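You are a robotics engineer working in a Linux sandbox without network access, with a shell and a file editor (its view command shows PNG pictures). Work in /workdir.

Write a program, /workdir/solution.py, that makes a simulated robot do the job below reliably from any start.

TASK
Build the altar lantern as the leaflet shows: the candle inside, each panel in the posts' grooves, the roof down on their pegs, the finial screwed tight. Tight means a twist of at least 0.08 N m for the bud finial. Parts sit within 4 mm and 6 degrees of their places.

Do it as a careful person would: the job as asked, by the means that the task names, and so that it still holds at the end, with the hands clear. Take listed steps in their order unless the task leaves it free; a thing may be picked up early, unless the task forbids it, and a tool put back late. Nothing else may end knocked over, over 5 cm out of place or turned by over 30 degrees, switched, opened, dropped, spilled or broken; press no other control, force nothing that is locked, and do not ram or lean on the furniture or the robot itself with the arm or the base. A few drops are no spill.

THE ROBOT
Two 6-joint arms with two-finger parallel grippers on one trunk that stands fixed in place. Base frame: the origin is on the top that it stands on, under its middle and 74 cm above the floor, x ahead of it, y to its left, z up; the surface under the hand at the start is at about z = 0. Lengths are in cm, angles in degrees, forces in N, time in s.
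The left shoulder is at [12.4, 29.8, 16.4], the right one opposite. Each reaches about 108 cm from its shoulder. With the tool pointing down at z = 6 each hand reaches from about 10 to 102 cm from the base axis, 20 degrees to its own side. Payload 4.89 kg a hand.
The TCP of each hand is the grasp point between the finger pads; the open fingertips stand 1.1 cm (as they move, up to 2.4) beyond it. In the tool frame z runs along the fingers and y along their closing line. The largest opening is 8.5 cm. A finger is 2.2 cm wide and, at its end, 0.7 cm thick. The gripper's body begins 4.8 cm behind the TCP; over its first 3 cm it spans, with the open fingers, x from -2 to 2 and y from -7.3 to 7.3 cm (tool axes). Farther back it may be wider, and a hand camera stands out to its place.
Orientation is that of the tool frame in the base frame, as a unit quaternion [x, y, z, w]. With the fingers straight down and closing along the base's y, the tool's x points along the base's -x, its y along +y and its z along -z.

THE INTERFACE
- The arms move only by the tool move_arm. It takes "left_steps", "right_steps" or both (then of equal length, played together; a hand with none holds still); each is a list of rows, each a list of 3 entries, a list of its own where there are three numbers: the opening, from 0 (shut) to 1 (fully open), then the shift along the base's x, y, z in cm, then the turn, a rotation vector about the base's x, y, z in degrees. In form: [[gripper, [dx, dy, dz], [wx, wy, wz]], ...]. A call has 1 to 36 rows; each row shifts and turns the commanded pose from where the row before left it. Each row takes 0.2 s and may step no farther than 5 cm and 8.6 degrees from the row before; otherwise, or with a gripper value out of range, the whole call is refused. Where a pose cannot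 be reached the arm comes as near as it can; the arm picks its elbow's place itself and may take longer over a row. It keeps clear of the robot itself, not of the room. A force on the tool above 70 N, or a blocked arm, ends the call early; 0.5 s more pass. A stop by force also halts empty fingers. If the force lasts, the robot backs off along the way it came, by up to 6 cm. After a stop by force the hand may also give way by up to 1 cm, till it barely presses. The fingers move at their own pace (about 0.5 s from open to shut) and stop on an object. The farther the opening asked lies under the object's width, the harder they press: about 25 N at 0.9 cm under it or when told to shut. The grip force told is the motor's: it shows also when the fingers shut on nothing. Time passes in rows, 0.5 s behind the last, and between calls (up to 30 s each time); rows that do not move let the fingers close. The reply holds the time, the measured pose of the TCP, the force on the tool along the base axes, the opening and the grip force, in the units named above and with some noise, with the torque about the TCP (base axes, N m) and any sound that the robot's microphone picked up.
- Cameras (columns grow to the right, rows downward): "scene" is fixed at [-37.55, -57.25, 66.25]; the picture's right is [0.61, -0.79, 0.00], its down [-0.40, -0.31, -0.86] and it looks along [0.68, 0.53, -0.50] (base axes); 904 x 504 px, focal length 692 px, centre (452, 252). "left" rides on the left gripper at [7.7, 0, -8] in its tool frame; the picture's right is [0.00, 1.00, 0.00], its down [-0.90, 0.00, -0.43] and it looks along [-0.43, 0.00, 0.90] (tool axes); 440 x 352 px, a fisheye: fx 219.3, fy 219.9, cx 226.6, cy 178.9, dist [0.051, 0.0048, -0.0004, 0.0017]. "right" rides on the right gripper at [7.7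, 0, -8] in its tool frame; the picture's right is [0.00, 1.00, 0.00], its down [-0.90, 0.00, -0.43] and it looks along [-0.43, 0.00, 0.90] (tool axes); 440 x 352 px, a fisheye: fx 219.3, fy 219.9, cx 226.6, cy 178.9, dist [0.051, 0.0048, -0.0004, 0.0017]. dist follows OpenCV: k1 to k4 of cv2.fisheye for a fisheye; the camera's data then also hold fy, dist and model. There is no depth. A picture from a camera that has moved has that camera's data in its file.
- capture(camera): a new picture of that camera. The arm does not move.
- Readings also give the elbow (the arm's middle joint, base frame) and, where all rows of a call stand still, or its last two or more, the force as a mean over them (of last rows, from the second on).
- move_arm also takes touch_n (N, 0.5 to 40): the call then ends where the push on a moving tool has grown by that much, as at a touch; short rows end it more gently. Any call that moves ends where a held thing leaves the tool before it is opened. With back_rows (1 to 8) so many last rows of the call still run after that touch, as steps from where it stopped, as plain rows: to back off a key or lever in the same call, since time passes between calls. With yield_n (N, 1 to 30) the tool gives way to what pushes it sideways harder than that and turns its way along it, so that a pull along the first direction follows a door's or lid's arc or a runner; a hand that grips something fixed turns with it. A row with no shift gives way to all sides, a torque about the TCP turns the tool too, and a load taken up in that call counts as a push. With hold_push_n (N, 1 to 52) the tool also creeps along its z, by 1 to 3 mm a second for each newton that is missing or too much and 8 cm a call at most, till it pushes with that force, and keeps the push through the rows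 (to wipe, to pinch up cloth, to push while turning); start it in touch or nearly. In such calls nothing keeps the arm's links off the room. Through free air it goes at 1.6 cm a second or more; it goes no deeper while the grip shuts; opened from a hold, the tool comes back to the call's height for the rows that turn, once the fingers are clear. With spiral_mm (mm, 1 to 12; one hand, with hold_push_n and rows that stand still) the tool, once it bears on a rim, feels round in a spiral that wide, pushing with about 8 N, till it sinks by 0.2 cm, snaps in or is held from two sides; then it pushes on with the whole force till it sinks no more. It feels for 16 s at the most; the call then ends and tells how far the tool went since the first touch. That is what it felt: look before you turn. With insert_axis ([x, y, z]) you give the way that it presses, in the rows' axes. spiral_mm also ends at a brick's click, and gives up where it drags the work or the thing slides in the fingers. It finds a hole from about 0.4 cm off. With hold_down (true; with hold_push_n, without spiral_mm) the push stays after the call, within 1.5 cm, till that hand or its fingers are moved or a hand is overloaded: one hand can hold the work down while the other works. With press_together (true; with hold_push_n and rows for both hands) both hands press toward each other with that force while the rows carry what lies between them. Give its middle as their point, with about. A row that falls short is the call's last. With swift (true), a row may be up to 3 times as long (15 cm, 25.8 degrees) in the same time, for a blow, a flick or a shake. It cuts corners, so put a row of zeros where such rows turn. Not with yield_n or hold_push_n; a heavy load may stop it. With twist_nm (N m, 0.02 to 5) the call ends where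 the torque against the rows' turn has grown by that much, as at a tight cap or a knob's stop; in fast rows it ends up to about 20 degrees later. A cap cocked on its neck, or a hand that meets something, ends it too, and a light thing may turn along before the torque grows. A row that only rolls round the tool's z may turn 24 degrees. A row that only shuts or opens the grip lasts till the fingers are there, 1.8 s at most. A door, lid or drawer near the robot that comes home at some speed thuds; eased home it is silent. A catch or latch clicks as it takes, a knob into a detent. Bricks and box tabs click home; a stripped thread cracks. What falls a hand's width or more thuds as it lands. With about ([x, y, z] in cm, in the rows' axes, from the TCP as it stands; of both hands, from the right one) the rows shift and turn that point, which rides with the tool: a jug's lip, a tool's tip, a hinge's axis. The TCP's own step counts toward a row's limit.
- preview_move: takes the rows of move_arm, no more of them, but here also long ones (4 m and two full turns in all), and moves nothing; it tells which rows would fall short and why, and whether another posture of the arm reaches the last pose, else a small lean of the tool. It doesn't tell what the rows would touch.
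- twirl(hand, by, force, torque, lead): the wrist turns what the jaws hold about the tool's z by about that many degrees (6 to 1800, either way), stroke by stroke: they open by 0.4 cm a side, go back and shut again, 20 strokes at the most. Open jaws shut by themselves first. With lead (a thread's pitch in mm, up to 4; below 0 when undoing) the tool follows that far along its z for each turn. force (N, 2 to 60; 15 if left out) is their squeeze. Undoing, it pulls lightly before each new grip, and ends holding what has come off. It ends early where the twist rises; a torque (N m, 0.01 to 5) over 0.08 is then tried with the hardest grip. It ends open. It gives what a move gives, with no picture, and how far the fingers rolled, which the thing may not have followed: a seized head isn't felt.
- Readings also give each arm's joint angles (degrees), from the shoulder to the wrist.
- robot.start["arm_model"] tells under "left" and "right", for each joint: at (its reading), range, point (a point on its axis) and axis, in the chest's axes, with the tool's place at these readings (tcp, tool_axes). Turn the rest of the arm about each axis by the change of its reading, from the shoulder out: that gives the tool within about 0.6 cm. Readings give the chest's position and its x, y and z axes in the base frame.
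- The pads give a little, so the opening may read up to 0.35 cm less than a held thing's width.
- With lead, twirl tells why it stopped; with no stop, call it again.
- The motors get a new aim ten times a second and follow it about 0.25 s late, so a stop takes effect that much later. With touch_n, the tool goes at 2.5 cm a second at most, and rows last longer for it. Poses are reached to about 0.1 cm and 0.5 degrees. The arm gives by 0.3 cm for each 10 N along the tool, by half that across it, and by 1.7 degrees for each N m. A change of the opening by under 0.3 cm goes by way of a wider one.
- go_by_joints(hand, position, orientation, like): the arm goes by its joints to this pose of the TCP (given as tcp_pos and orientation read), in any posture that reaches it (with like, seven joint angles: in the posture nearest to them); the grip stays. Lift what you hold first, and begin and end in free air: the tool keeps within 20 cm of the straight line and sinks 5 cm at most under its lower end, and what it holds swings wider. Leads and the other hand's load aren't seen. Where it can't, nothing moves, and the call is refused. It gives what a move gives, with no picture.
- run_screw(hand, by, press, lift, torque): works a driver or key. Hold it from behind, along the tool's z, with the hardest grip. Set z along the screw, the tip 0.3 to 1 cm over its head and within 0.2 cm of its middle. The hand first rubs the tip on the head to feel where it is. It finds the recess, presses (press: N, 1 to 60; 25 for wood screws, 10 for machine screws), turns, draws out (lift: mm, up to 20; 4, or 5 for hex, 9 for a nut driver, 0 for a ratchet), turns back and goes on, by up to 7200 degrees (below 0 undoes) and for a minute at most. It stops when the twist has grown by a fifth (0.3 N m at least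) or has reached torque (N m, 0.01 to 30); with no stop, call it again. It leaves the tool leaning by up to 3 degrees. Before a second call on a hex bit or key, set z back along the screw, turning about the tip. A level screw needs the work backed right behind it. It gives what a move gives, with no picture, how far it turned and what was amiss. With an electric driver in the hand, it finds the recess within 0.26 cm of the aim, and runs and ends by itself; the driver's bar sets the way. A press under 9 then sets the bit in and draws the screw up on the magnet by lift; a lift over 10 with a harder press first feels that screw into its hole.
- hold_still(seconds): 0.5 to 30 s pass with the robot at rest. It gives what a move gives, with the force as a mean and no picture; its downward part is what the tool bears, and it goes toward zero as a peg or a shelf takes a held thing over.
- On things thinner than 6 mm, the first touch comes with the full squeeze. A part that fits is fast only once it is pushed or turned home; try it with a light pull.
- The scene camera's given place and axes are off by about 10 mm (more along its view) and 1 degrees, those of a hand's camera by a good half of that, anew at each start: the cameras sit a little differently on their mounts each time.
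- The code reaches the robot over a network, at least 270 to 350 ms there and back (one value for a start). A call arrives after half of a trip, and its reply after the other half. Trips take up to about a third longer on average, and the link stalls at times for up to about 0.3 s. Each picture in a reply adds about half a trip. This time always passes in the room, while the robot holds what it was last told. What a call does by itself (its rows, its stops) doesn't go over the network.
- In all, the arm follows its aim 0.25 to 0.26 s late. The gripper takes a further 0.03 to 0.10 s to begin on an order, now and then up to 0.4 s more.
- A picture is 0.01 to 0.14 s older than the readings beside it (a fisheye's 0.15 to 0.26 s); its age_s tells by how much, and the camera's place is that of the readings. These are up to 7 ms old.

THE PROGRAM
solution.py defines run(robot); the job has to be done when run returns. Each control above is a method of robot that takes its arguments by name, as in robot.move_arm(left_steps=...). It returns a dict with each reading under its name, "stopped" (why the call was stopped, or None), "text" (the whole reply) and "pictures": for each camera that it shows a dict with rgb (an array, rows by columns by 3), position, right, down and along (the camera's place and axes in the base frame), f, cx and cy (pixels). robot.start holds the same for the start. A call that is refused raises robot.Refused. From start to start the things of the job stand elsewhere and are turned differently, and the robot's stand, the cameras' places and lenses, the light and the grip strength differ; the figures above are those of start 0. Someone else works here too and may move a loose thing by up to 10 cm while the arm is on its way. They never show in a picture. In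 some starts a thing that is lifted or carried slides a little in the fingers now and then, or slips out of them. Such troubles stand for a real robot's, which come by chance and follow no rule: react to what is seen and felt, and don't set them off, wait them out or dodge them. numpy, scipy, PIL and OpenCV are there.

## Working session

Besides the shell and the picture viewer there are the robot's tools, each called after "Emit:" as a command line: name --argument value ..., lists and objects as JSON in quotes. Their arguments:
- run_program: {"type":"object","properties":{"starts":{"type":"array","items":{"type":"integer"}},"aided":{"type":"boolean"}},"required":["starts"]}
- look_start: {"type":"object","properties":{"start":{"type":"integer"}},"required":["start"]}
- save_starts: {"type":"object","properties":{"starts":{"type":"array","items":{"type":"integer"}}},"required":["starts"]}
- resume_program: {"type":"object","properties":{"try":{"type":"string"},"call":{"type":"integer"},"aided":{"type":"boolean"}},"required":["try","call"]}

Start 0 reads:
t: 0.0
left_tcp_pos: [49.28, 49.67, 29.21]
left_orientation: [0.0, 1.0, 0.0, 0.0]
left_contact_force: [0.9, 0.4, -0.6]
left_wrist_torque: [0.0, 0.02, 0.0]
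left_width: 8.51
left_gripper_force: 0.1
left_joint angles: [-27.8, -9.5, 0.0, 106.7, 97.2, 90.0, -27.8]
left_elbow: [0.18, 38.16, 58.22]
right_tcp_pos: [55.66, -7.06, 25.61]
right_orientation: [0.0, 1.0, 0.0, 0.0]
right_contact_force: [-0.8, 0.6, 0.0]
right_wrist_torque: [0.01, 0.03, -0.01]
right_width: 8.49
right_gripper_force: 0.0
right_joint angles: [22.4, 14.7, 0.0, 86.6, 101.3, 90.0, 22.4]
right_elbow: [15.64, -37.35, 57.42]
chest position: [0.02, -0.02, 16.41]
chest axes: [[1.0, 0.0, 0.0], [0.0, 1.0, 0.0], [0.0, 0.0, 1.0]]
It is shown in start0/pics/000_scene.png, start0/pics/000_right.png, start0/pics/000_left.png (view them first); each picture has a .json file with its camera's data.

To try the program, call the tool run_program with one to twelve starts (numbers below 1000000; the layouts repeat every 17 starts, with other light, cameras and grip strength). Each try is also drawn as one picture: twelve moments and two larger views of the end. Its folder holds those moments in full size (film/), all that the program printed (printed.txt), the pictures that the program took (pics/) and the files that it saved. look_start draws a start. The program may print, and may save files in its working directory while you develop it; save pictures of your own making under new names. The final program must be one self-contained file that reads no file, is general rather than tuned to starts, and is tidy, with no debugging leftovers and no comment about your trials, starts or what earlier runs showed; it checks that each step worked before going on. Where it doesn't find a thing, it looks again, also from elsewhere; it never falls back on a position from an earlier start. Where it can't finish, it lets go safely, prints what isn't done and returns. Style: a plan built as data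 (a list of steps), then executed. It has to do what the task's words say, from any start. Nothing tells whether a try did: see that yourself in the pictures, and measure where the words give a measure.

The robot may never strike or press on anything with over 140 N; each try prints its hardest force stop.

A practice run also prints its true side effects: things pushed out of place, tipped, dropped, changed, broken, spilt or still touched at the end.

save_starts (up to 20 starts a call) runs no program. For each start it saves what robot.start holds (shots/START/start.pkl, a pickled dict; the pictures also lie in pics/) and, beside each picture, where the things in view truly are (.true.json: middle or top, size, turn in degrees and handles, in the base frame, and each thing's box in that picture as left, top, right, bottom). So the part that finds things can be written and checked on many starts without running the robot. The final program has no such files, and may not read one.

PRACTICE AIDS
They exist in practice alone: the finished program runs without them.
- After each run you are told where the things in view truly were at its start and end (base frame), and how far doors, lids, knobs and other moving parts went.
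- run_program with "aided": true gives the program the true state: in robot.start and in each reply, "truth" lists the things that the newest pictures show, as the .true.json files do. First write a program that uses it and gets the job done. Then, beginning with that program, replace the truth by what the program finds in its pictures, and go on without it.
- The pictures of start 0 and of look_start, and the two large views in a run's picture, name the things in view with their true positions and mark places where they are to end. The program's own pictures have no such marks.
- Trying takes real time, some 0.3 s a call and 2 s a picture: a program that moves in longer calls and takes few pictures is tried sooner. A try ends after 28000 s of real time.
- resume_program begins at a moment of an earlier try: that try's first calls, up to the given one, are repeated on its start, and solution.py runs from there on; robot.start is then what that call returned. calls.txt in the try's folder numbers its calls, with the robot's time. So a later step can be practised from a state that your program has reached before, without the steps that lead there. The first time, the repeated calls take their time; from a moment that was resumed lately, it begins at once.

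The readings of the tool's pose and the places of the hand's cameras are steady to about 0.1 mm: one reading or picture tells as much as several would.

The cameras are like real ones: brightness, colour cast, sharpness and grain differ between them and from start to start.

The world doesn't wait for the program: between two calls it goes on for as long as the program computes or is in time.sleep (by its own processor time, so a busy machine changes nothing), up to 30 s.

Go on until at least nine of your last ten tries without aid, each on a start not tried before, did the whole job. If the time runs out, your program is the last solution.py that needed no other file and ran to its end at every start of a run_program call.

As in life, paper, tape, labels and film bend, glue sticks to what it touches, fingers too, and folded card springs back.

```bash
cd /workdir; ls -laR . | head -50; cat start0/pics/*.json; nproc; free -g; python3 -c "import cv2, scipy, numpy, sys; print(cv2.__version__, scipy.__version__, numpy.__version__, sys.version)"
```

```text
.:
total 16
drwxr-xr-x  4 agent agent 4096 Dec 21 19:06 .
drwxr-xr-x 22 root  root  4096 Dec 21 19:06 ..
drwxr-xr-x  2 agent agent 4096 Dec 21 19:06 pics
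drwxr-xr-x  3 agent agent 4096 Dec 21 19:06 start0

./pics:
total 8
drwxr-xr-x 2 agent agent 4096 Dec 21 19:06 .
drwxr-xr-x 4 agent agent 4096 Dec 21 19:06 ..

./start0:
total 12
drwxr-xr-x 3 agent agent 4096 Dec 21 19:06 .
drwxr-xr-x 4 agent agent 4096 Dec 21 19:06 ..
drwxr-xr-x 2 agent agent 4096 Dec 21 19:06 pics

./start0/pics:
total 1040
drwxr-xr-x 2 agent agent   4096 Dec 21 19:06 .
drwxr-xr-x 3 agent agent   4096 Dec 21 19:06 ..
-rw-r--r-- 1 agent agent    265 Jan  1  1970 000_left.json
-rw-r--r-- 1 agent agent 202943 Jan  1  1970 000_left.png
-rw-r--r-- 1 agent agent    265 Jan  1  1970 000_right.json
-rw-r--r-- 1 agent agent 210321 Jan  1  1970 000_right.png
-rw-r--r-- 1 agent agent    197 Jan  1  1970 000_scene.json
-rw-r--r-- 1 agent agent 625696 Jan  1  1970 000_scene.png
{"position": [41.57, 49.72, 37.2], "right": [-0.0013, 1.0, 0.0005], "down": [0.9022, 0.0009, 0.4311], "along": [0.4311, 0.001, -0.9022], "f": 219.3, "cx": 226.6, "cy": 178.9, "fy": 219.9, "dist": [0.051, 0.0048, -0.0004, 0.0017], "model": "fisheye", "age_s": 0.229}{"position": [47.89, -7.04, 33.63], "right": [-0.0009, 1.0, 0.0006], "down": [0.9022, 0.0006, 0.4314], "along": [0.4314, 0.001, -0.9022], "f": 219.3, "cx": 226.6, "cy": 178.9, "fy": 219.9, "dist": [0.051, 0.0048, -0.0004, 0.0017], "model": "fisheye", "age_s": 0.21}{"position": [-37.55, -57.25, 66.25], "right": [0.6098, -0.7925, 0.0], "down": [-0.3992, -0.3072, -0.8639], "along": [0.6846, 0.5268, -0.5037], "f": 692.4, "cx": 452.0, "cy": 252.0, "age_s": 0.052}2
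               total        used        free      shared  buff/cache   available
Mem:               3           0           3           0           0           3
Swap:              0           0           0
4.12.0 1.16.1 2.3.5 3.13.15 (main, Aug  5 2026, 12:25:43) [GCC 15.3.0]
```

View /workdir/start0/pics/000_scene.png

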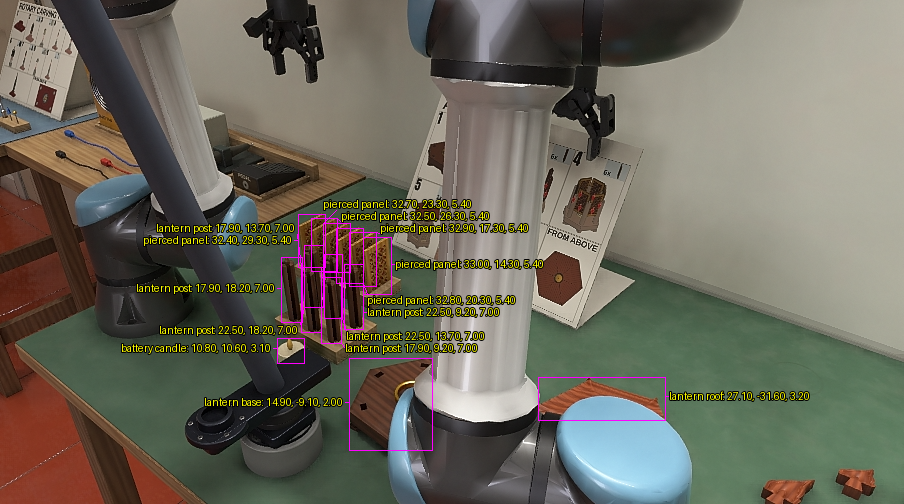

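View /workdir/start0/pics/000_right.png

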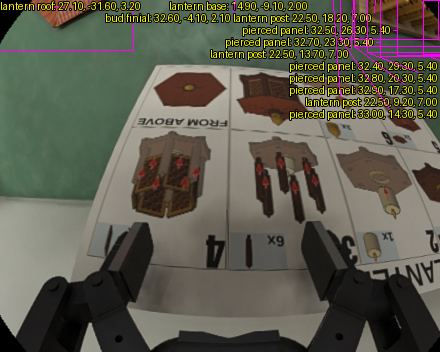

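View /workdir/start0/pics/000_left.png

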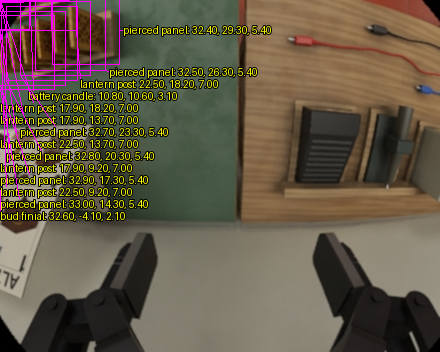

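Emit:
save_starts --starts '[0,1,2,3,4,5,6,7,8,9,10,11,12,13,14,15,16]'

```text
shots/0: start.pkl, pics/000_scene.true.json, pics/000_right.true.json, pics/000_left.true.json
shots/1: start.pkl, pics/000_scene.true.json, pics/000_right.true.json, pics/000_left.true.json
start 2: the simulator could not run this start; take another
shots/3: start.pkl, pics/000_scene.true.json, pics/000_right.true.json, pics/000_left.true.json
shots/4: start.pkl, pics/000_scene.true.json, pics/000_right.true.json, pics/000_left.true.json
shots/5: start.pkl, pics/000_scene.true.json, pics/000_right.true.json, pics/000_left.true.json
shots/6: start.pkl, pics/000_scene.true.json, pics/000_right.true.json, pics/000_left.true.json
shots/7: start.pkl, pics/000_scene.true.json, pics/000_right.true.json, pics/000_left.true.json
shots/8: start.pkl, pics/000_scene.true.json, pics/000_right.true.json, pics/000_left.true.json
shots/9: start.pkl, pics/000_scene.true.json, pics/000_right.true.json, pics/000_left.true.json
shots/10: start.pkl, pics/000_scene.true.json, pics/000_right.true.json, pics/000_left.true.json
shots/11: start.pkl, pics/000_scene.true.json, pics/000_right.true.json, pics/000_left.true.json
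shots/12: start.pkl, pics/000_scene.true.json, pics/000_right.true.json, pics/000_left.true.json
shots/13: start.pkl, pics/000_scene.true.json, pics/000_right.true.json, pics/000_left.true.json
shots/14: start.pkl, pics/000_scene.true.json, pics/000_right.true.json, pics/000_left.true.json
shots/15: start.pkl, pics/000_scene.true.json, pics/000_right.true.json, pics/000_left.true.json
shots/16: start.pkl, pics/000_scene.true.json, pics/000_right.true.json, pics/000_left.true.json
```

Emit:
look_start --start 1

```text
t: 0.0
left_tcp_pos: [51.34, 40.15, 28.46]
left_orientation: [0.0, 1.0, 0.0, 0.0]
left_contact_force: [0.0, 0.3, 0.2]
left_wrist_torque: [-0.01, 0.03, 0.01]
left_width: 8.53
left_gripper_force: 0.0
left_joint angles: [-14.8, -7.2, 0.0, 105.9, 98.6, 90.0, -14.8]
left_elbow: [1.12, 39.94, 58.52]
right_tcp_pos: [55.73, -6.7, 27.58]
right_orientation: [0.0, 1.0, 0.0, 0.0]
right_contact_force: [0.4, -0.7, -0.1]
right_wrist_torque: [0.01, -0.01, 0.0]
right_width: 8.52
right_gripper_force: 0.0
right_joint angles: [22.7, 14.6, 0.0, 83.9, 98.5, 90.0, 22.7]
right_elbow: [15.69, -37.33, 57.56]
chest position: [-0.01, 0.0, 16.38]
chest axes: [[1.0, 0.0, 0.0], [0.0, 1.0, 0.0], [0.0, 0.0, 1.0]]
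pictures: runs/002_start1/pics/000_scene.png, runs/002_start1/pics/000_right.png, runs/002_start1/pics/000_left.png
```

```bash
cd /workdir; ls -R shots/0; cat shots/0/pics/000_scene.true.json; echo; python3 -c "
import pickle
s=pickle.load(open('shots/0/start.pkl','rb'))
for k,v in s.items():
    if k=='pictures':
        for c,p in v.items(): print(c,{a:(b if a!='rgb' else b.shape) for a,b in p.items()})
    else: print(k,repr(v))
"
```

```text
shots/0:
pics
start.pkl

shots/0/pics:
000_left.json
000_left.png
000_left.true.json
000_right.json
000_right.png
000_right.true.json
000_scene.json
000_scene.png
000_scene.true.json
{"time_s": 0.0, "things": [{"name": "lantern base", "centre": [14.9, -9.1, 2.0], "size": [17.4, 15.1, 4.0], "yaw": -95.0, "tilt": 0, "foot_top_z": [0.0, 4.0], "box": [349, 358, 432, 450]}, {"name": "battery candle", "centre": [10.8, 10.6, 3.1], "size": [3.8, 3.8, 6.2], "yaw": -156.0, "tilt": 0, "foot_top_z": [0.0, 6.2], "box": [277, 338, 304, 363]}, {"name": "lantern post", "centre": [17.9, 18.2, 7.0], "size": [2.0, 2.0, 13.0], "yaw": 0.0, "tilt": 0, "foot_top_z": [0.5, 13.5], "box": [281, 257, 302, 322]}, {"name": "pierced panel", "centre": [32.4, 29.3, 5.4], "size": [5.8, 0.5, 10.0], "yaw": 2.0, "tilt": 0, "foot_top_z": [0.4, 10.4], "box": [298, 214, 325, 267]}, {"name": "lantern post", "centre": [22.5, 18.2, 7.0], "size": [2.0, 2.0, 13.0], "yaw": 0.0, "tilt": 0, "foot_top_z": [0.5, 13.5], "box": [304, 245, 323, 307]}, {"name": "pierced panel", "centre": [32.5, 26.3, 5.4], "size": [5.8, 0.5, 10.0], "yaw": 2.0, "tilt": 0, "foot_top_z": [0.4, 10.4], "box": [311, 218, 337, 271]}, {"name": "lantern post", "centre": [17.9, 13.7, 7.0], "size": [2.0, 2.0, 13.0], "yaw": 0.0, "tilt": 0, "foot_top_z": [0.5, 13.5], "box": [301, 267, 321, 332]}, {"name": "pierced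 panel", "centre": [32.7, 23.3, 5.4], "size": [5.8, 0.5, 10.0], "yaw": 2.0, "tilt": 0, "foot_top_z": [0.4, 10.4], "box": [323, 223, 350, 272]}, {"name": "lantern post", "centre": [22.5, 13.7, 7.0], "size": [2.0, 2.0, 13.0], "yaw": 0.0, "tilt": 0, "foot_top_z": [0.5, 13.5], "box": [324, 254, 342, 318]}, {"name": "pierced panel", "centre": [32.8, 20.3, 5.4], "size": [5.8, 0.5, 10.0], "yaw": 2.0, "tilt": 0, "foot_top_z": [0.4, 10.4], "box": [336, 228, 363, 283]}, {"name": "lantern post", "centre": [17.9, 9.2, 7.0], "size": [2.0, 2.0, 13.0], "yaw": 0.0, "tilt": 0, "foot_top_z": [0.5, 13.5], "box": [321, 277, 341, 343]}, {"name": "pierced panel", "centre": [32.9, 17.3, 5.4], "size": [5.8, 0.5, 10.0], "yaw": 2.0, "tilt": 0, "foot_top_z": [0.4, 10.4], "box": [349, 232, 376, 286]}, {"name": "lantern post", "centre": [22.5, 9.2, 7.0], "size": [2.0, 2.0, 13.0], "yaw": 0.0, "tilt": 0, "foot_top_z": [0.5, 13.5], "box": [344, 264, 363, 329]}, {"name": "pierced panel", "centre": [33.0, 14.3, 5.4], "size": [5.8, 0.5, 10.0], "yaw": 2.0, "tilt": 0, "foot_top_z": [0.4, 10.4], "box": [363, 237, 391, 294]}, {"name": "lantern roof", "centre": [27.1, -31.6, 3.2], "size": [19.0, 16.5, 6.3], "yaw": -78.0, "tilt": 0, "foot_top_z": [0.0, 6.3], "box": [538, 377, 665, 420]}, {"name": "bud finial", "centre": [32.6, -4.1, 2.1], "size": [2.8, 2.7, 4.1], "yaw": 143.0, "tilt": 0, "foot_top_z": [0.0, 4.1]}]}
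stopped None
text 't: 0.0\nleft_tcp_pos: [49.28, 49.67, 29.21]\nleft_orientation: [0.0, 1.0, 0.0, 0.0]\nleft_contact_force: [0.9, 0.4, -0.6]\nleft_wrist_torque: [0.0, 0.02, 0.0]\nleft_width: 8.51\nleft_gripper_force: 0.1\nleft_joint angles: [-27.8, -9.5, 0.0, 106.7, 97.2, 90.0, -27.8]\nleft_elbow: [0.18, 38.16, 58.22]\nright_tcp_pos: [55.66, -7.06, 25.61]\nright_orientation: [0.0, 1.0, 0.0, 0.0]\nright_contact_force: [-0.8, 0.6, 0.0]\nright_wrist_torque: [0.01, 0.03, -0.01]\nright_width: 8.49\nright_gripper_force: 0.0\nright_joint angles: [22.4, 14.7, 0.0, 86.6, 101.3, 90.0, 22.4]\nright_elbow: [15.64, -37.35, 57.42]\nchest position: [0.02, -0.02, 16.41]\nchest axes: [[1.0, 0.0, 0.0], [0.0, 1.0, 0.0], [0.0, 0.0, 1.0]]'
t 0.0
left_tcp_pos [49.28, 49.67, 29.21]
left_orientation [0.0, 1.0, 0.0, 0.0]
left_contact_force [0.9, 0.4, -0.6]
left_wrist_torque [0.0, 0.02, 0.0]
left_width 8.51
left_gripper_force 0.1
left_joint angles [-27.8, -9.5, 0.0, 106.7, 97.2, 90.0, -27.8]
left_elbow [0.18, 38.16, 58.22]
right_tcp_pos [55.66, -7.06, 25.61]
right_orientation [0.0, 1.0, 0.0, 0.0]
right_contact_force [-0.8, 0.6, 0.0]
right_wrist_torque [0.01, 0.03, -0.01]
right_width 8.49
right_gripper_force 0.0
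right_joint angles [22.4, 14.7, 0.0, 86.6, 101.3, 90.0, 22.4]
right_elbow [15.64, -37.35, 57.42]
chest position [0.02, -0.02, 16.41]
chest axes [[1.0, 0.0, 0.0], [0.0, 1.0, 0.0], [0.0, 0.0, 1.0]]
scene {'position': array([-37.55, -57.25,  66.25]), 'right': array([ 0.6098, -0.7925,  0.    ]), 'down': array([-0.3992, -0.3072, -0.8639]), 'along': array([ 0.6846,  0.5268, -0.5037]), 'f': 692.4, 'cx': 452.0, 'cy': 252.0, 'age_s': 0.052, 'rgb': (504, 904, 3)}
right {'position': array([47.89, -7.04, 33.63]), 'right': array([-9.e-04,  1.e+00,  6.e-04]), 'down': array([9.022e-01, 6.000e-04, 4.314e-01]), 'along': array([ 0.4314,  0.001 , -0.9022]), 'f': 219.3, 'cx': 226.6, 'cy': 178.9, 'fy': 219.9, 'dist': array([ 0.051 ,  0.0048, -0.0004,  0.0017]), 'model': 'fisheye', 'age_s': 0.21, 'rgb': (352, 440, 3)}
left {'position': array([41.57, 49.72, 37.2 ]), 'right': array([-1.3e-03,  1.0e+00,  5.0e-04]), 'down': array([9.022e-01, 9.000e-04, 4.311e-01]), 'along': array([ 0.4311,  0.001 , -0.9022]), 'f': 219.3, 'cx': 226.6, 'cy': 178.9, 'fy': 219.9, 'dist': array([ 0.051 ,  0.0048, -0.0004,  0.0017]), 'model': 'fisheye', 'age_s': 0.229, 'rgb': (352, 440, 3)}
arm_model {'left': {'at': [-27.81, -9.5, 0.0, 106.71, 97.22, 90.0, -27.81], 'range': [[-170.0, 170.0], [-95.0, 112.0], [0.0, 0.0], [2.0, 164.0], [-66.0, 273.0], [-170.0, 170.0], [-175.0, 175.0]], 'point': [[6.0, 42.0, 0.0], [12.44, 29.79, 0.0], [12.44, 29.79, 0.0], [0.12, 38.11, 41.92], [34.52, 56.25, 37.0], [40.45, 45.02, 37.0], [49.29, 49.68, 27.0]], 'axis': [[0.0, 0.0, -1.0], [-0.4665, 0.8845, 0.0], [0.0, 0.0, 0.0], [-0.4665, 0.8845, 0.0], [0.4665, -0.8845, 0.0], [0.8845, 0.4665, 0.0001], [-0.0001, 0.0, 1.0]], 'slides': [False, False, False, False, False, False, False], 'tcp': [49.29, 49.68, 12.79], 'tool_axes': [[-1.0, -0.0001,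 -0.0001], [-0.0001, 1.0, 0.0], [0.0001, 0.0, -1.0]]}, 'right': {'at': [22.38, 14.69, 0.0, 86.62, 101.35, 90.01, 22.37], 'range': [[-170.0, 170.0], [-95.0, 112.0], [0.0, 0.0], [2.0, 164.0], [-66.0, 273.0], [-170.0, 170.0], [-175.0, 175.0]], 'point': [[6.0, -42.0, 0.0], [0.75, -29.24, 0.0], [0.75, -29.24, 0.0], [15.7, -37.25, 41.11], [51.24, -22.61, 33.42], [46.41, -10.87, 33.42], [55.66, -7.06, 23.43]], 'axis': [[0.0, 0.0, 1.0], [-0.3807, 0.9247, 0.0], [0.0, 0.0, 0.0], [-0.3807, 0.9247, 0.0], [0.3807, -0.9247, 0.0], [-0.9247, -0.3807, -0.0005], [0.0005, 0.0001, -1.0]], 'slides': [False, False, False, False, False, False, False], 'tcp': [55.67, -7.06, 9.22], 'tool_axes': [[-1.0, -0.0001, -0.0005], [-0.0001, 1.0, 0.0001], [0.0005, 0.0001, -1.0]]}}
```

View /workdir/runs/002_start1/pics/000_scene.png

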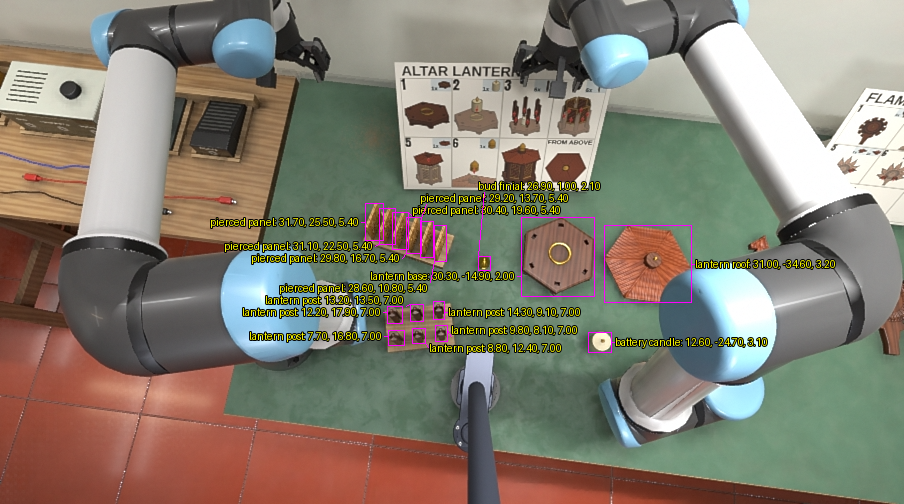

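```bash
cd /workdir; mkdir -p view; cat > ov.py <<'E'
import pickle, json, numpy as np, cv2, glob, os
ims=[]
for i in [0,1,3,4,5,6,7,8,9,10,11,12,13,14,15,16]:
    s=pickle.load(open(f'shots/{i}/start.pkl','rb'))
    p=s['pictures']['scene']
    print('==',i,p['position'],p['along'],p['f'],p['rgb'].shape, s['left_tcp_pos'],s['right_tcp_pos'], s['chest position'])
    print('   hand', {k:(v if k!='rgb' else v.shape) for k,v in s['pictures']['left'].items() if k in('f','rgb','cx','cy','model')}, s['arm_model']['left']['point'][0], s['arm_model']['right']['point'][0])
    th={}
    for c in ['scene','left','right']:
        for t in json.load(open(f'shots/{i}/pics/000_{c}.true.json'))['things']:
            th[(t['name'],tuple(t['centre']))]=t
    d={}
    for (n,c),t in th.items(): d.setdefault(n,[]).append(t)
    for n,l in d.items():
        print('   ',n,len(l),np.mean([t['centre'] for t in l],0).round(1),l[0]['size'],[t['yaw'] for t in l])
    im=cv2.resize(p['rgb'][:,:,::-1],(904,504)).copy()
    cv2.putText(im,str(i),(10,40),0,1.3,(0,255,255),3)
    ims.append(im)
for k in range(4):
    a=ims[4*k:4*k+4]
    cv2.imwrite(f'view/ov{k}.png',np.vstack([np.hstack(a[:2]),np.hstack(a[2:])]))
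E
python3 ov.py
```

```text
== 0 [-37.55 -57.25  66.25] [ 0.6846  0.5268 -0.5037] 692.4 (504, 904, 3) [49.28, 49.67, 29.21] [55.66, -7.06, 25.61] [0.02, -0.02, 16.41]
   hand {'f': 219.3, 'cx': 226.6, 'cy': 178.9, 'model': 'fisheye', 'rgb': (352, 440, 3)} [6.0, 42.0, 0.0] [6.0, -42.0, 0.0]
    lantern base 1 [14.9 -9.1  2. ] [17.4, 15.1, 4.0] [-95.0]
    battery candle 1 [10.8 10.6  3.1] [3.8, 3.8, 6.2] [-156.0]
    lantern post 6 [20.2 13.7  7. ] [2.0, 2.0, 13.0] [0.0, 0.0, 0.0, 0.0, 0.0, 0.0]
    pierced panel 6 [32.7 21.8  5.4] [5.8, 0.5, 10.0] [2.0, 2.0, 2.0, 2.0, 2.0, 2.0]
    lantern roof 1 [ 27.1 -31.6   3.2] [19.0, 16.5, 6.3] [-78.0]
    bud finial 1 [32.6 -4.1  2.1] [2.8, 2.7, 4.1] [143.0]
== 1 [ -0.66   5.68 111.59] [ 0.2564  0.0336 -0.966 ] 515.5 (504, 904, 3) [51.34, 40.15, 28.46] [55.73, -6.7, 27.58] [-0.01, 0.0, 16.38]
   hand {'f': 219.3, 'cx': 226.6, 'cy': 178.9, 'model': 'fisheye', 'rgb': (352, 440, 3)} [6.0, 42.0, 0.0] [6.0, -42.0, 0.0]
    lantern base 1 [ 30.3 -14.9   2. ] [17.4, 15.1, 4.0] [-180.0]
    battery candle 1 [ 12.6 -24.7   3.1] [3.8, 3.8, 6.2] [-28.0]
    lantern post 6 [11. 13.  7.] [2.0, 2.0, 13.0] [13.0, 13.0, 13.0, 13.0, 13.0, 13.0]
    pierced panel 6 [30.1 18.1  5.4] [5.8, 0.5, 10.0] [-12.0, -12.0, -12.0, -12.0, -12.0, -12.0]
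    lantern roof 1 [ 31.  -34.6   3.2] [19.0, 16.5, 6.3] [90.0]
    bud finial 1 [26.9  1.   2.1] [2.8, 2.7, 4.1] [-39.0]
== 3 [ 7.19 71.12 54.34] [ 0.2546 -0.8274 -0.5006] 676.4 (504, 904, 3) [63.5, 13.51, 27.19] [65.33, -28.2, 27.15] [0.0, -0.01, 16.41]
   hand {'f': 219.3, 'cx': 226.6, 'cy': 178.9, 'model': 'fisheye', 'rgb': (352, 440, 3)} [6.0, 42.0, 0.0] [6.0, -42.0, 0.0]
    lantern base 1 [37.2  2.   2. ] [17.4, 15.1, 4.0] [-92.0]
    battery candle 1 [21.3  5.9  3.1] [3.8, 3.8, 6.2] [-15.0]
    lantern post 6 [17.4 20.5  7. ] [2.0, 2.0, 13.0] [16.0, 16.0, 16.0, 16.0, 16.0, 16.0]
    pierced panel 6 [32.6 22.5  5.4] [5.8, 0.5, 10.0] [23.0, 23.0, 23.0, 23.0, 23.0, 23.0]
    lantern roof 1 [ 34.9 -30.3   3.2] [19.0, 16.5, 6.3] [-154.0]
    bud finial 1 [ 20.4 -10.7   2.1] [2.8, 2.7, 4.1] [87.0]
== 4 [ -6.19   4.24 104.72] [ 0.4242  0.0214 -0.9053] 587.6 (504, 904, 3) [59.67, 39.82, 35.62] [55.39, -8.82, 34.21] [-0.0, -0.0, 16.41]
   hand {'f': 219.3, 'cx': 226.6, 'cy': 178.9, 'model': 'fisheye', 'rgb': (352, 440, 3)} [6.0, 42.0, 0.0] [6.0, -42.0, 0.0]
    lantern base 1 [38.  -1.2  2. ] [17.4, 15.1, 4.0] [1.0]
    battery candle 1 [ 24.5 -11.    3.1] [3.8, 3.8, 6.2] [-25.0]
    lantern post 6 [23.7 16.9  7. ] [2.0, 2.0, 13.0] [14.0, 14.0, 14.0, 14.0, 14.0, 14.0]
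    pierced panel 6 [39.2 27.3  5.4] [5.8, 0.5, 10.0] [0.0, 0.0, 0.0, 0.0, 0.0, 0.0]
    lantern roof 1 [ 39.6 -23.7   3.2] [19.0, 16.5, 6.3] [-86.0]
    bud finial 1 [ 22.9 -26.6   2.1] [2.8, 2.7, 4.1] [-91.0]
== 5 [-35.46 -46.37 124.6 ] [ 0.4905  0.425  -0.7608] 692.4 (504, 904, 3) [52.82, 61.07, 33.4] [38.67, 3.71, 35.25] [-0.0, 0.02, 16.38]
   hand {'f': 219.3, 'cx': 226.6, 'cy': 178.9, 'model': 'fisheye', 'rgb': (352, 440, 3)} [6.0, 42.0, 0.0] [6.0, -42.0, 0.0]
    lantern base 1 [23.   8.7  2. ] [17.4, 15.1, 4.0] [-179.0]
    battery candle 1 [  5.6 -22.2   3.1] [3.8, 3.8, 6.2] [-159.0]
    lantern post 6 [25.8 30.5  7. ] [2.0, 2.0, 13.0] [0.0, 0.0, 0.0, 0.0, 0.0, 0.0]
    pierced panel 6 [38.4 21.7  5.4] [5.8, 0.5, 10.0] [0.0, 0.0, 0.0, 0.0, 0.0, 0.0]
    lantern roof 1 [ 30.2 -16.    3.2] [19.0, 16.5, 6.3] [-36.0]
    bud finial 1 [ 29.1 -32.7   2.1] [2.8, 2.7, 4.1] [146.0]
== 6 [-9.27 -3.22 83.49] [ 0.455  -0.2176 -0.8635] 312.0 (504, 904, 3) [57.48, 38.32, 26.03] [56.13, -0.88, 32.63] [-0.01, -0.0, 16.39]
   hand {'f': 219.3, 'cx': 226.6, 'cy': 178.9, 'model': 'fisheye', 'rgb': (352, 440, 3)} [6.0, 42.0, 0.0] [6.0, -42.0, 0.0]
    lantern base 1 [19.9 -6.9  2. ] [17.4, 15.1, 4.0] [-177.0]
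    battery candle 1 [ 19.7 -36.9   3.1] [3.8, 3.8, 6.2] [171.0]
    lantern post 6 [20.5 19.   7. ] [2.0, 2.0, 13.0] [-7.0, -7.0, -7.0, -7.0, -7.0, -7.0]
    pierced panel 6 [32.5 19.3  5.4] [5.8, 0.5, 10.0] [-7.0, -7.0, -7.0, -7.0, -7.0, -7.0]
    lantern roof 1 [ 32.5 -29.1   3.2] [19.0, 16.5, 6.3] [-85.0]
    bud finial 1 [  4.8 -20.    2.1] [2.8, 2.7, 4.1] [-156.0]
== 7 [-9.03 -1.08 83.12] [ 0.4549 -0.0703 -0.8878] 390.4 (504, 904, 3) [59.97, 35.76, 26.46] [59.51, -11.16, 25.98] [0.01, 0.01, 16.42]
   hand {'f': 219.3, 'cx': 226.6, 'cy': 178.9, 'model': 'fisheye', 'rgb': (352, 440, 3)} [6.0, 42.0, 0.0] [6.0, -42.0, 0.0]
    lantern base 1 [28.  -2.4  2. ] [17.4, 15.1, 4.0] [-90.0]
    battery candle 1 [14.7 -5.3  3.1] [3.8, 3.8, 6.2] [-162.0]
    lantern post 6 [21.5 16.1  7. ] [2.0, 2.0, 13.0] [12.0, 12.0, 12.0, 12.0, 12.0, 12.0]
    pierced panel 6 [34.6 17.6  5.4] [5.8, 0.5, 10.0] [-6.0, -6.0, -6.0, -6.0, -6.0, -6.0]
    lantern roof 1 [ 31.9 -31.6   3.2] [19.0, 16.5, 6.3] [-73.0]
    bud finial 1 [ 16.1 -20.5   2.1] [2.8, 2.7, 4.1] [-35.0]
== 8 [-8.68 -0.1  83.36] [ 0.4892 -0.0063 -0.8722] 353.7 (504, 904, 3) [55.7, 56.47, 28.61] [55.42, -8.85, 29.38] [-0.01, 0.0, 16.39]
   hand {'f': 219.3, 'cx': 226.6, 'cy': 178.9, 'model': 'fisheye', 'rgb': (352, 440, 3)} [6.0, 42.0, 0.0] [6.0, -42.0, 0.0]
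    lantern base 1 [29.1  1.2  2. ] [17.4, 15.1, 4.0] [-166.0]
    battery candle 1 [ 29.2 -39.    3.1] [3.8, 3.8, 6.2] [-85.0]
    lantern post 6 [25.5 23.1  7. ] [2.0, 2.0, 13.0] [-36.0, -36.0, -36.0, -36.0, -36.0, -36.0]
    pierced panel 6 [42.6 22.9  5.4] [5.8, 0.5, 10.0] [21.0, 21.0, 21.0, 21.0, 21.0, 21.0]
    lantern roof 1 [ 32.  -21.2   3.2] [19.0, 16.5, 6.3] [-104.0]
    bud finial 1 [ 11.9 -29.    2.1] [2.8, 2.7, 4.1] [-20.0]
== 9 [  2.99   7.37 117.56] [ 0.221   0.0518 -0.9739] 509.9 (504, 904, 3) [56.0, 49.28, 30.15] [54.76, -12.09, 30.09] [0.01, -0.0, 16.41]
   hand {'f': 219.3, 'cx': 226.6, 'cy': 178.9, 'model': 'fisheye', 'rgb': (352, 440, 3)} [6.0, 42.0, 0.0] [6.0, -42.0, 0.0]
    lantern base 1 [39.  -0.4  2. ] [17.4, 15.1, 4.0] [28.0]
    battery candle 1 [ 16.8 -33.5   3.1] [3.8, 3.8, 6.2] [93.0]
    lantern post 6 [17.6 12.8  7. ] [2.0, 2.0, 13.0] [-36.0, -36.0, -36.0, -36.0, -36.0, -36.0]
    pierced panel 6 [41.6 24.5  5.4] [5.8, 0.5, 10.0] [-4.0, -4.0, -4.0, -4.0, -4.0, -4.0]
    lantern roof 1 [ 37.8 -30.3   3.2] [19.0, 16.5, 6.3] [-67.0]
    bud finial 1 [ 15.9 -26.6   2.1] [2.8, 2.7, 4.1] [-127.0]
== 10 [ -2.57  16.14 106.97] [ 0.3437 -0.0786 -0.9358] 520.0 (504, 904, 3) [57.43, 31.4, 34.54] [54.61, -12.79, 31.48] [-0.01, -0.01, 16.39]
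   hand {'f': 219.3, 'cx': 226.6, 'cy': 178.9, 'model': 'fisheye', 'rgb': (352, 440, 3)} [6.0, 42.0, 0.0] [6.0, -42.0, 0.0]
    lantern base 1 [37.6 -2.6  2. ] [17.4, 15.1, 4.0] [-72.0]
    battery candle 1 [23.  -4.1  3.1] [3.8, 3.8, 6.2] [59.0]
    lantern post 6 [15.9 13.2  7. ] [2.0, 2.0, 13.0] [17.0, 17.0, 17.0, 17.0, 17.0, 17.0]
    pierced panel 6 [35.8 21.5  5.4] [5.8, 0.5, 10.0] [-26.0, -26.0, -26.0, -26.0, -26.0, -26.0]
    lantern roof 1 [ 34.6 -31.2   3.2] [19.0, 16.5, 6.3] [-146.0]
    bud finial 1 [ 16.2 -28.5   2.1] [2.8, 2.7, 4.1] [110.0]
== 11 [ -3.09 -72.68  67.88] [ 0.254   0.7336 -0.6303] 692.4 (504, 904, 3) [48.57, 55.63, 35.49] [47.41, 2.44, 26.98] [-0.0, -0.02, 16.41]
   hand {'f': 219.3, 'cx': 226.6, 'cy': 178.9, 'model': 'fisheye', 'rgb': (352, 440, 3)} [6.0, 42.0, 0.0] [6.0, -42.0, 0.0]
    lantern base 1 [24.6 -3.2  2. ] [17.4, 15.1, 4.0] [48.0]
    battery candle 1 [9.1 3.9 3.1] [3.8, 3.8, 6.2] [-84.0]
    lantern post 6 [21. 17.  7.] [2.0, 2.0, 13.0] [1.0, 1.0, 1.0, 1.0, 1.0, 1.0]
    pierced panel 6 [32.5 23.3  5.4] [5.8, 0.5, 10.0] [8.0, 8.0, 8.0, 8.0, 8.0, 8.0]
    lantern roof 1 [ 23.1 -29.1   3.2] [19.0, 16.5, 6.3] [0.0]
    bud finial 1 [  8.3 -14.1   2.1] [2.8, 2.7, 4.1] [52.0]
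== 12 [ -7.92   5.49 109.79] [ 0.394   0.0139 -0.919 ] 594.6 (504, 904, 3) [62.08, 46.47, 31.08] [54.62, -12.76, 31.17] [-0.0, -0.01, 16.4]
   hand {'f': 219.3, 'cx': 226.6, 'cy': 178.9, 'model': 'fisheye', 'rgb': (352, 440, 3)} [6.0, 42.0, 0.0] [6.0, -42.0, 0.0]
    lantern base 1 [24.5 -3.1  2. ] [17.4, 15.1, 4.0] [159.0]
    battery candle 1 [ 18.4 -26.    3.1] [3.8, 3.8, 6.2] [-108.0]
    lantern post 6 [26.1 20.3  7. ] [2.0, 2.0, 13.0] [-18.0, -18.0, -18.0, -18.0, -18.0, -18.0]
    pierced panel 6 [38.3 19.1  5.4] [5.8, 0.5, 10.0] [-3.0, -3.0, -3.0, -3.0, -3.0, -3.0]
    lantern roof 1 [ 40.  -29.3   3.2] [19.0, 16.5, 6.3] [102.0]
    bud finial 1 [ 17.2 -32.8   2.1] [2.8, 2.7, 4.1] [-119.0]
== 13 [-27.19  91.91  66.08] [ 0.5771 -0.6533 -0.49  ] 692.4 (504, 904, 3) [44.12, 66.63, 35.68] [47.46, 1.78, 28.9] [0.02, -0.01, 16.4]
   hand {'f': 219.3, 'cx': 226.6, 'cy': 178.9, 'model': 'fisheye', 'rgb': (352, 440, 3)} [6.0, 42.0, 0.0] [6.0, -42.0, 0.0]
    lantern base 1 [13.8 14.8  2. ] [17.4, 15.1, 4.0] [-105.0]
    battery candle 1 [46.8 13.8  3.1] [3.8, 3.8, 6.2] [22.0]
    lantern post 6 [28.6 42.2  7. ] [2.0, 2.0, 13.0] [-15.0, -15.0, -15.0, -15.0, -15.0, -15.0]
    pierced panel 6 [43.2 38.4  5.4] [5.8, 0.5, 10.0] [-1.0, -1.0, -1.0, -1.0, -1.0, -1.0]
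    lantern roof 1 [38.7 -3.2  3.2] [19.0, 16.5, 6.3] [24.0]
    bud finial 1 [ 25.1 -19.2   2.1] [2.8, 2.7, 4.1] [60.0]
== 14 [ -1.28  11.64 111.73] [ 0.3237 -0.0392 -0.9454] 586.3 (504, 904, 3) [60.29, 42.24, 25.69] [54.49, -13.33, 33.53] [-0.02, 0.01, 16.41]
   hand {'f': 219.3, 'cx': 226.6, 'cy': 178.9, 'model': 'fisheye', 'rgb': (352, 440, 3)} [6.0, 42.0, 0.0] [6.0, -42.0, 0.0]
    lantern base 1 [23.6 -9.9  2. ] [17.4, 15.1, 4.0] [11.0]
    battery candle 1 [ 37.  -44.7   3.1] [3.8, 3.8, 6.2] [-30.0]
    lantern post 6 [23. 19.  7.] [2.0, 2.0, 13.0] [-21.0, -21.0, -21.0, -21.0, -21.0, -21.0]
    pierced panel 6 [38.9 16.3  5.4] [5.8, 0.5, 10.0] [-1.0, -1.0, -1.0, -1.0, -1.0, -1.0]
    lantern roof 1 [ 31.5 -30.5   3.2] [19.0, 16.5, 6.3] [-90.0]
    bud finial 1 [ 11.5 -25.6   2.1] [2.8, 2.7, 4.1] [42.0]
== 15 [  5.19  14.91 103.29] [ 0.143  -0.3542 -0.9242] 521.9 (504, 904, 3) [54.9, 11.56, 33.53] [54.41, -39.02, 32.1] [0.0, -0.02, 16.4]
   hand {'f': 219.3, 'cx': 226.6, 'cy': 178.9, 'model': 'fisheye', 'rgb': (352, 440, 3)} [6.0, 42.0, 0.0] [6.0, -42.0, 0.0]
    lantern base 1 [  8.2 -17.8   2. ] [17.4, 15.1, 4.0] [120.0]
    battery candle 1 [ 33.  -10.7   3.1] [3.8, 3.8, 6.2] [168.0]
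    lantern post 6 [14.8 10.   7. ] [2.0, 2.0, 13.0] [27.0, 27.0, 27.0, 27.0, 27.0, 27.0]
    pierced panel 6 [33.   7.8  5.4] [5.8, 0.5, 10.0] [-8.0, -8.0, -8.0, -8.0, -8.0, -8.0]
    lantern roof 1 [ 30.7 -27.6   3.2] [19.0, 16.5, 6.3] [-5.0]
    bud finial 1 [ 21.  -42.5   2.1] [2.8, 2.7, 4.1] [76.0]
== 16 [-9.15  1.35 83.06] [ 0.4437  0.0874 -0.8919] 404.7 (504, 904, 3) [37.36, 20.18, 16.84] [65.35, -28.2, 27.2] [0.01, 0.0, 16.39]
   hand {'f': 219.3, 'cx': 226.6, 'cy': 178.9, 'model': 'fisheye', 'rgb': (352, 440, 3)} [6.0, 42.0, 0.0] [6.0, -42.0, 0.0]
    lantern base 1 [35.1  8.2  2. ] [17.4, 15.1, 4.0] [102.0]
    battery candle 1 [ 20.9 -24.6   3.1] [3.8, 3.8, 6.2] [76.0]
    lantern post 6 [15.  19.4  7. ] [2.0, 2.0, 13.0] [1.0, 2.0, 1.0, 1.0, 1.0, 1.0]
    pierced panel 6 [40.8 37.3  5.4] [5.8, 0.5, 10.0] [-3.0, -3.0, -3.0, -3.0, -3.0, -3.0]
    lantern roof 1 [ 37.5 -16.1   3.2] [19.0, 16.5, 6.3] [-120.0]
    bud finial 1 [ 8.4 -4.7  2.1] [2.8, 2.7, 4.1] [-91.0]
```

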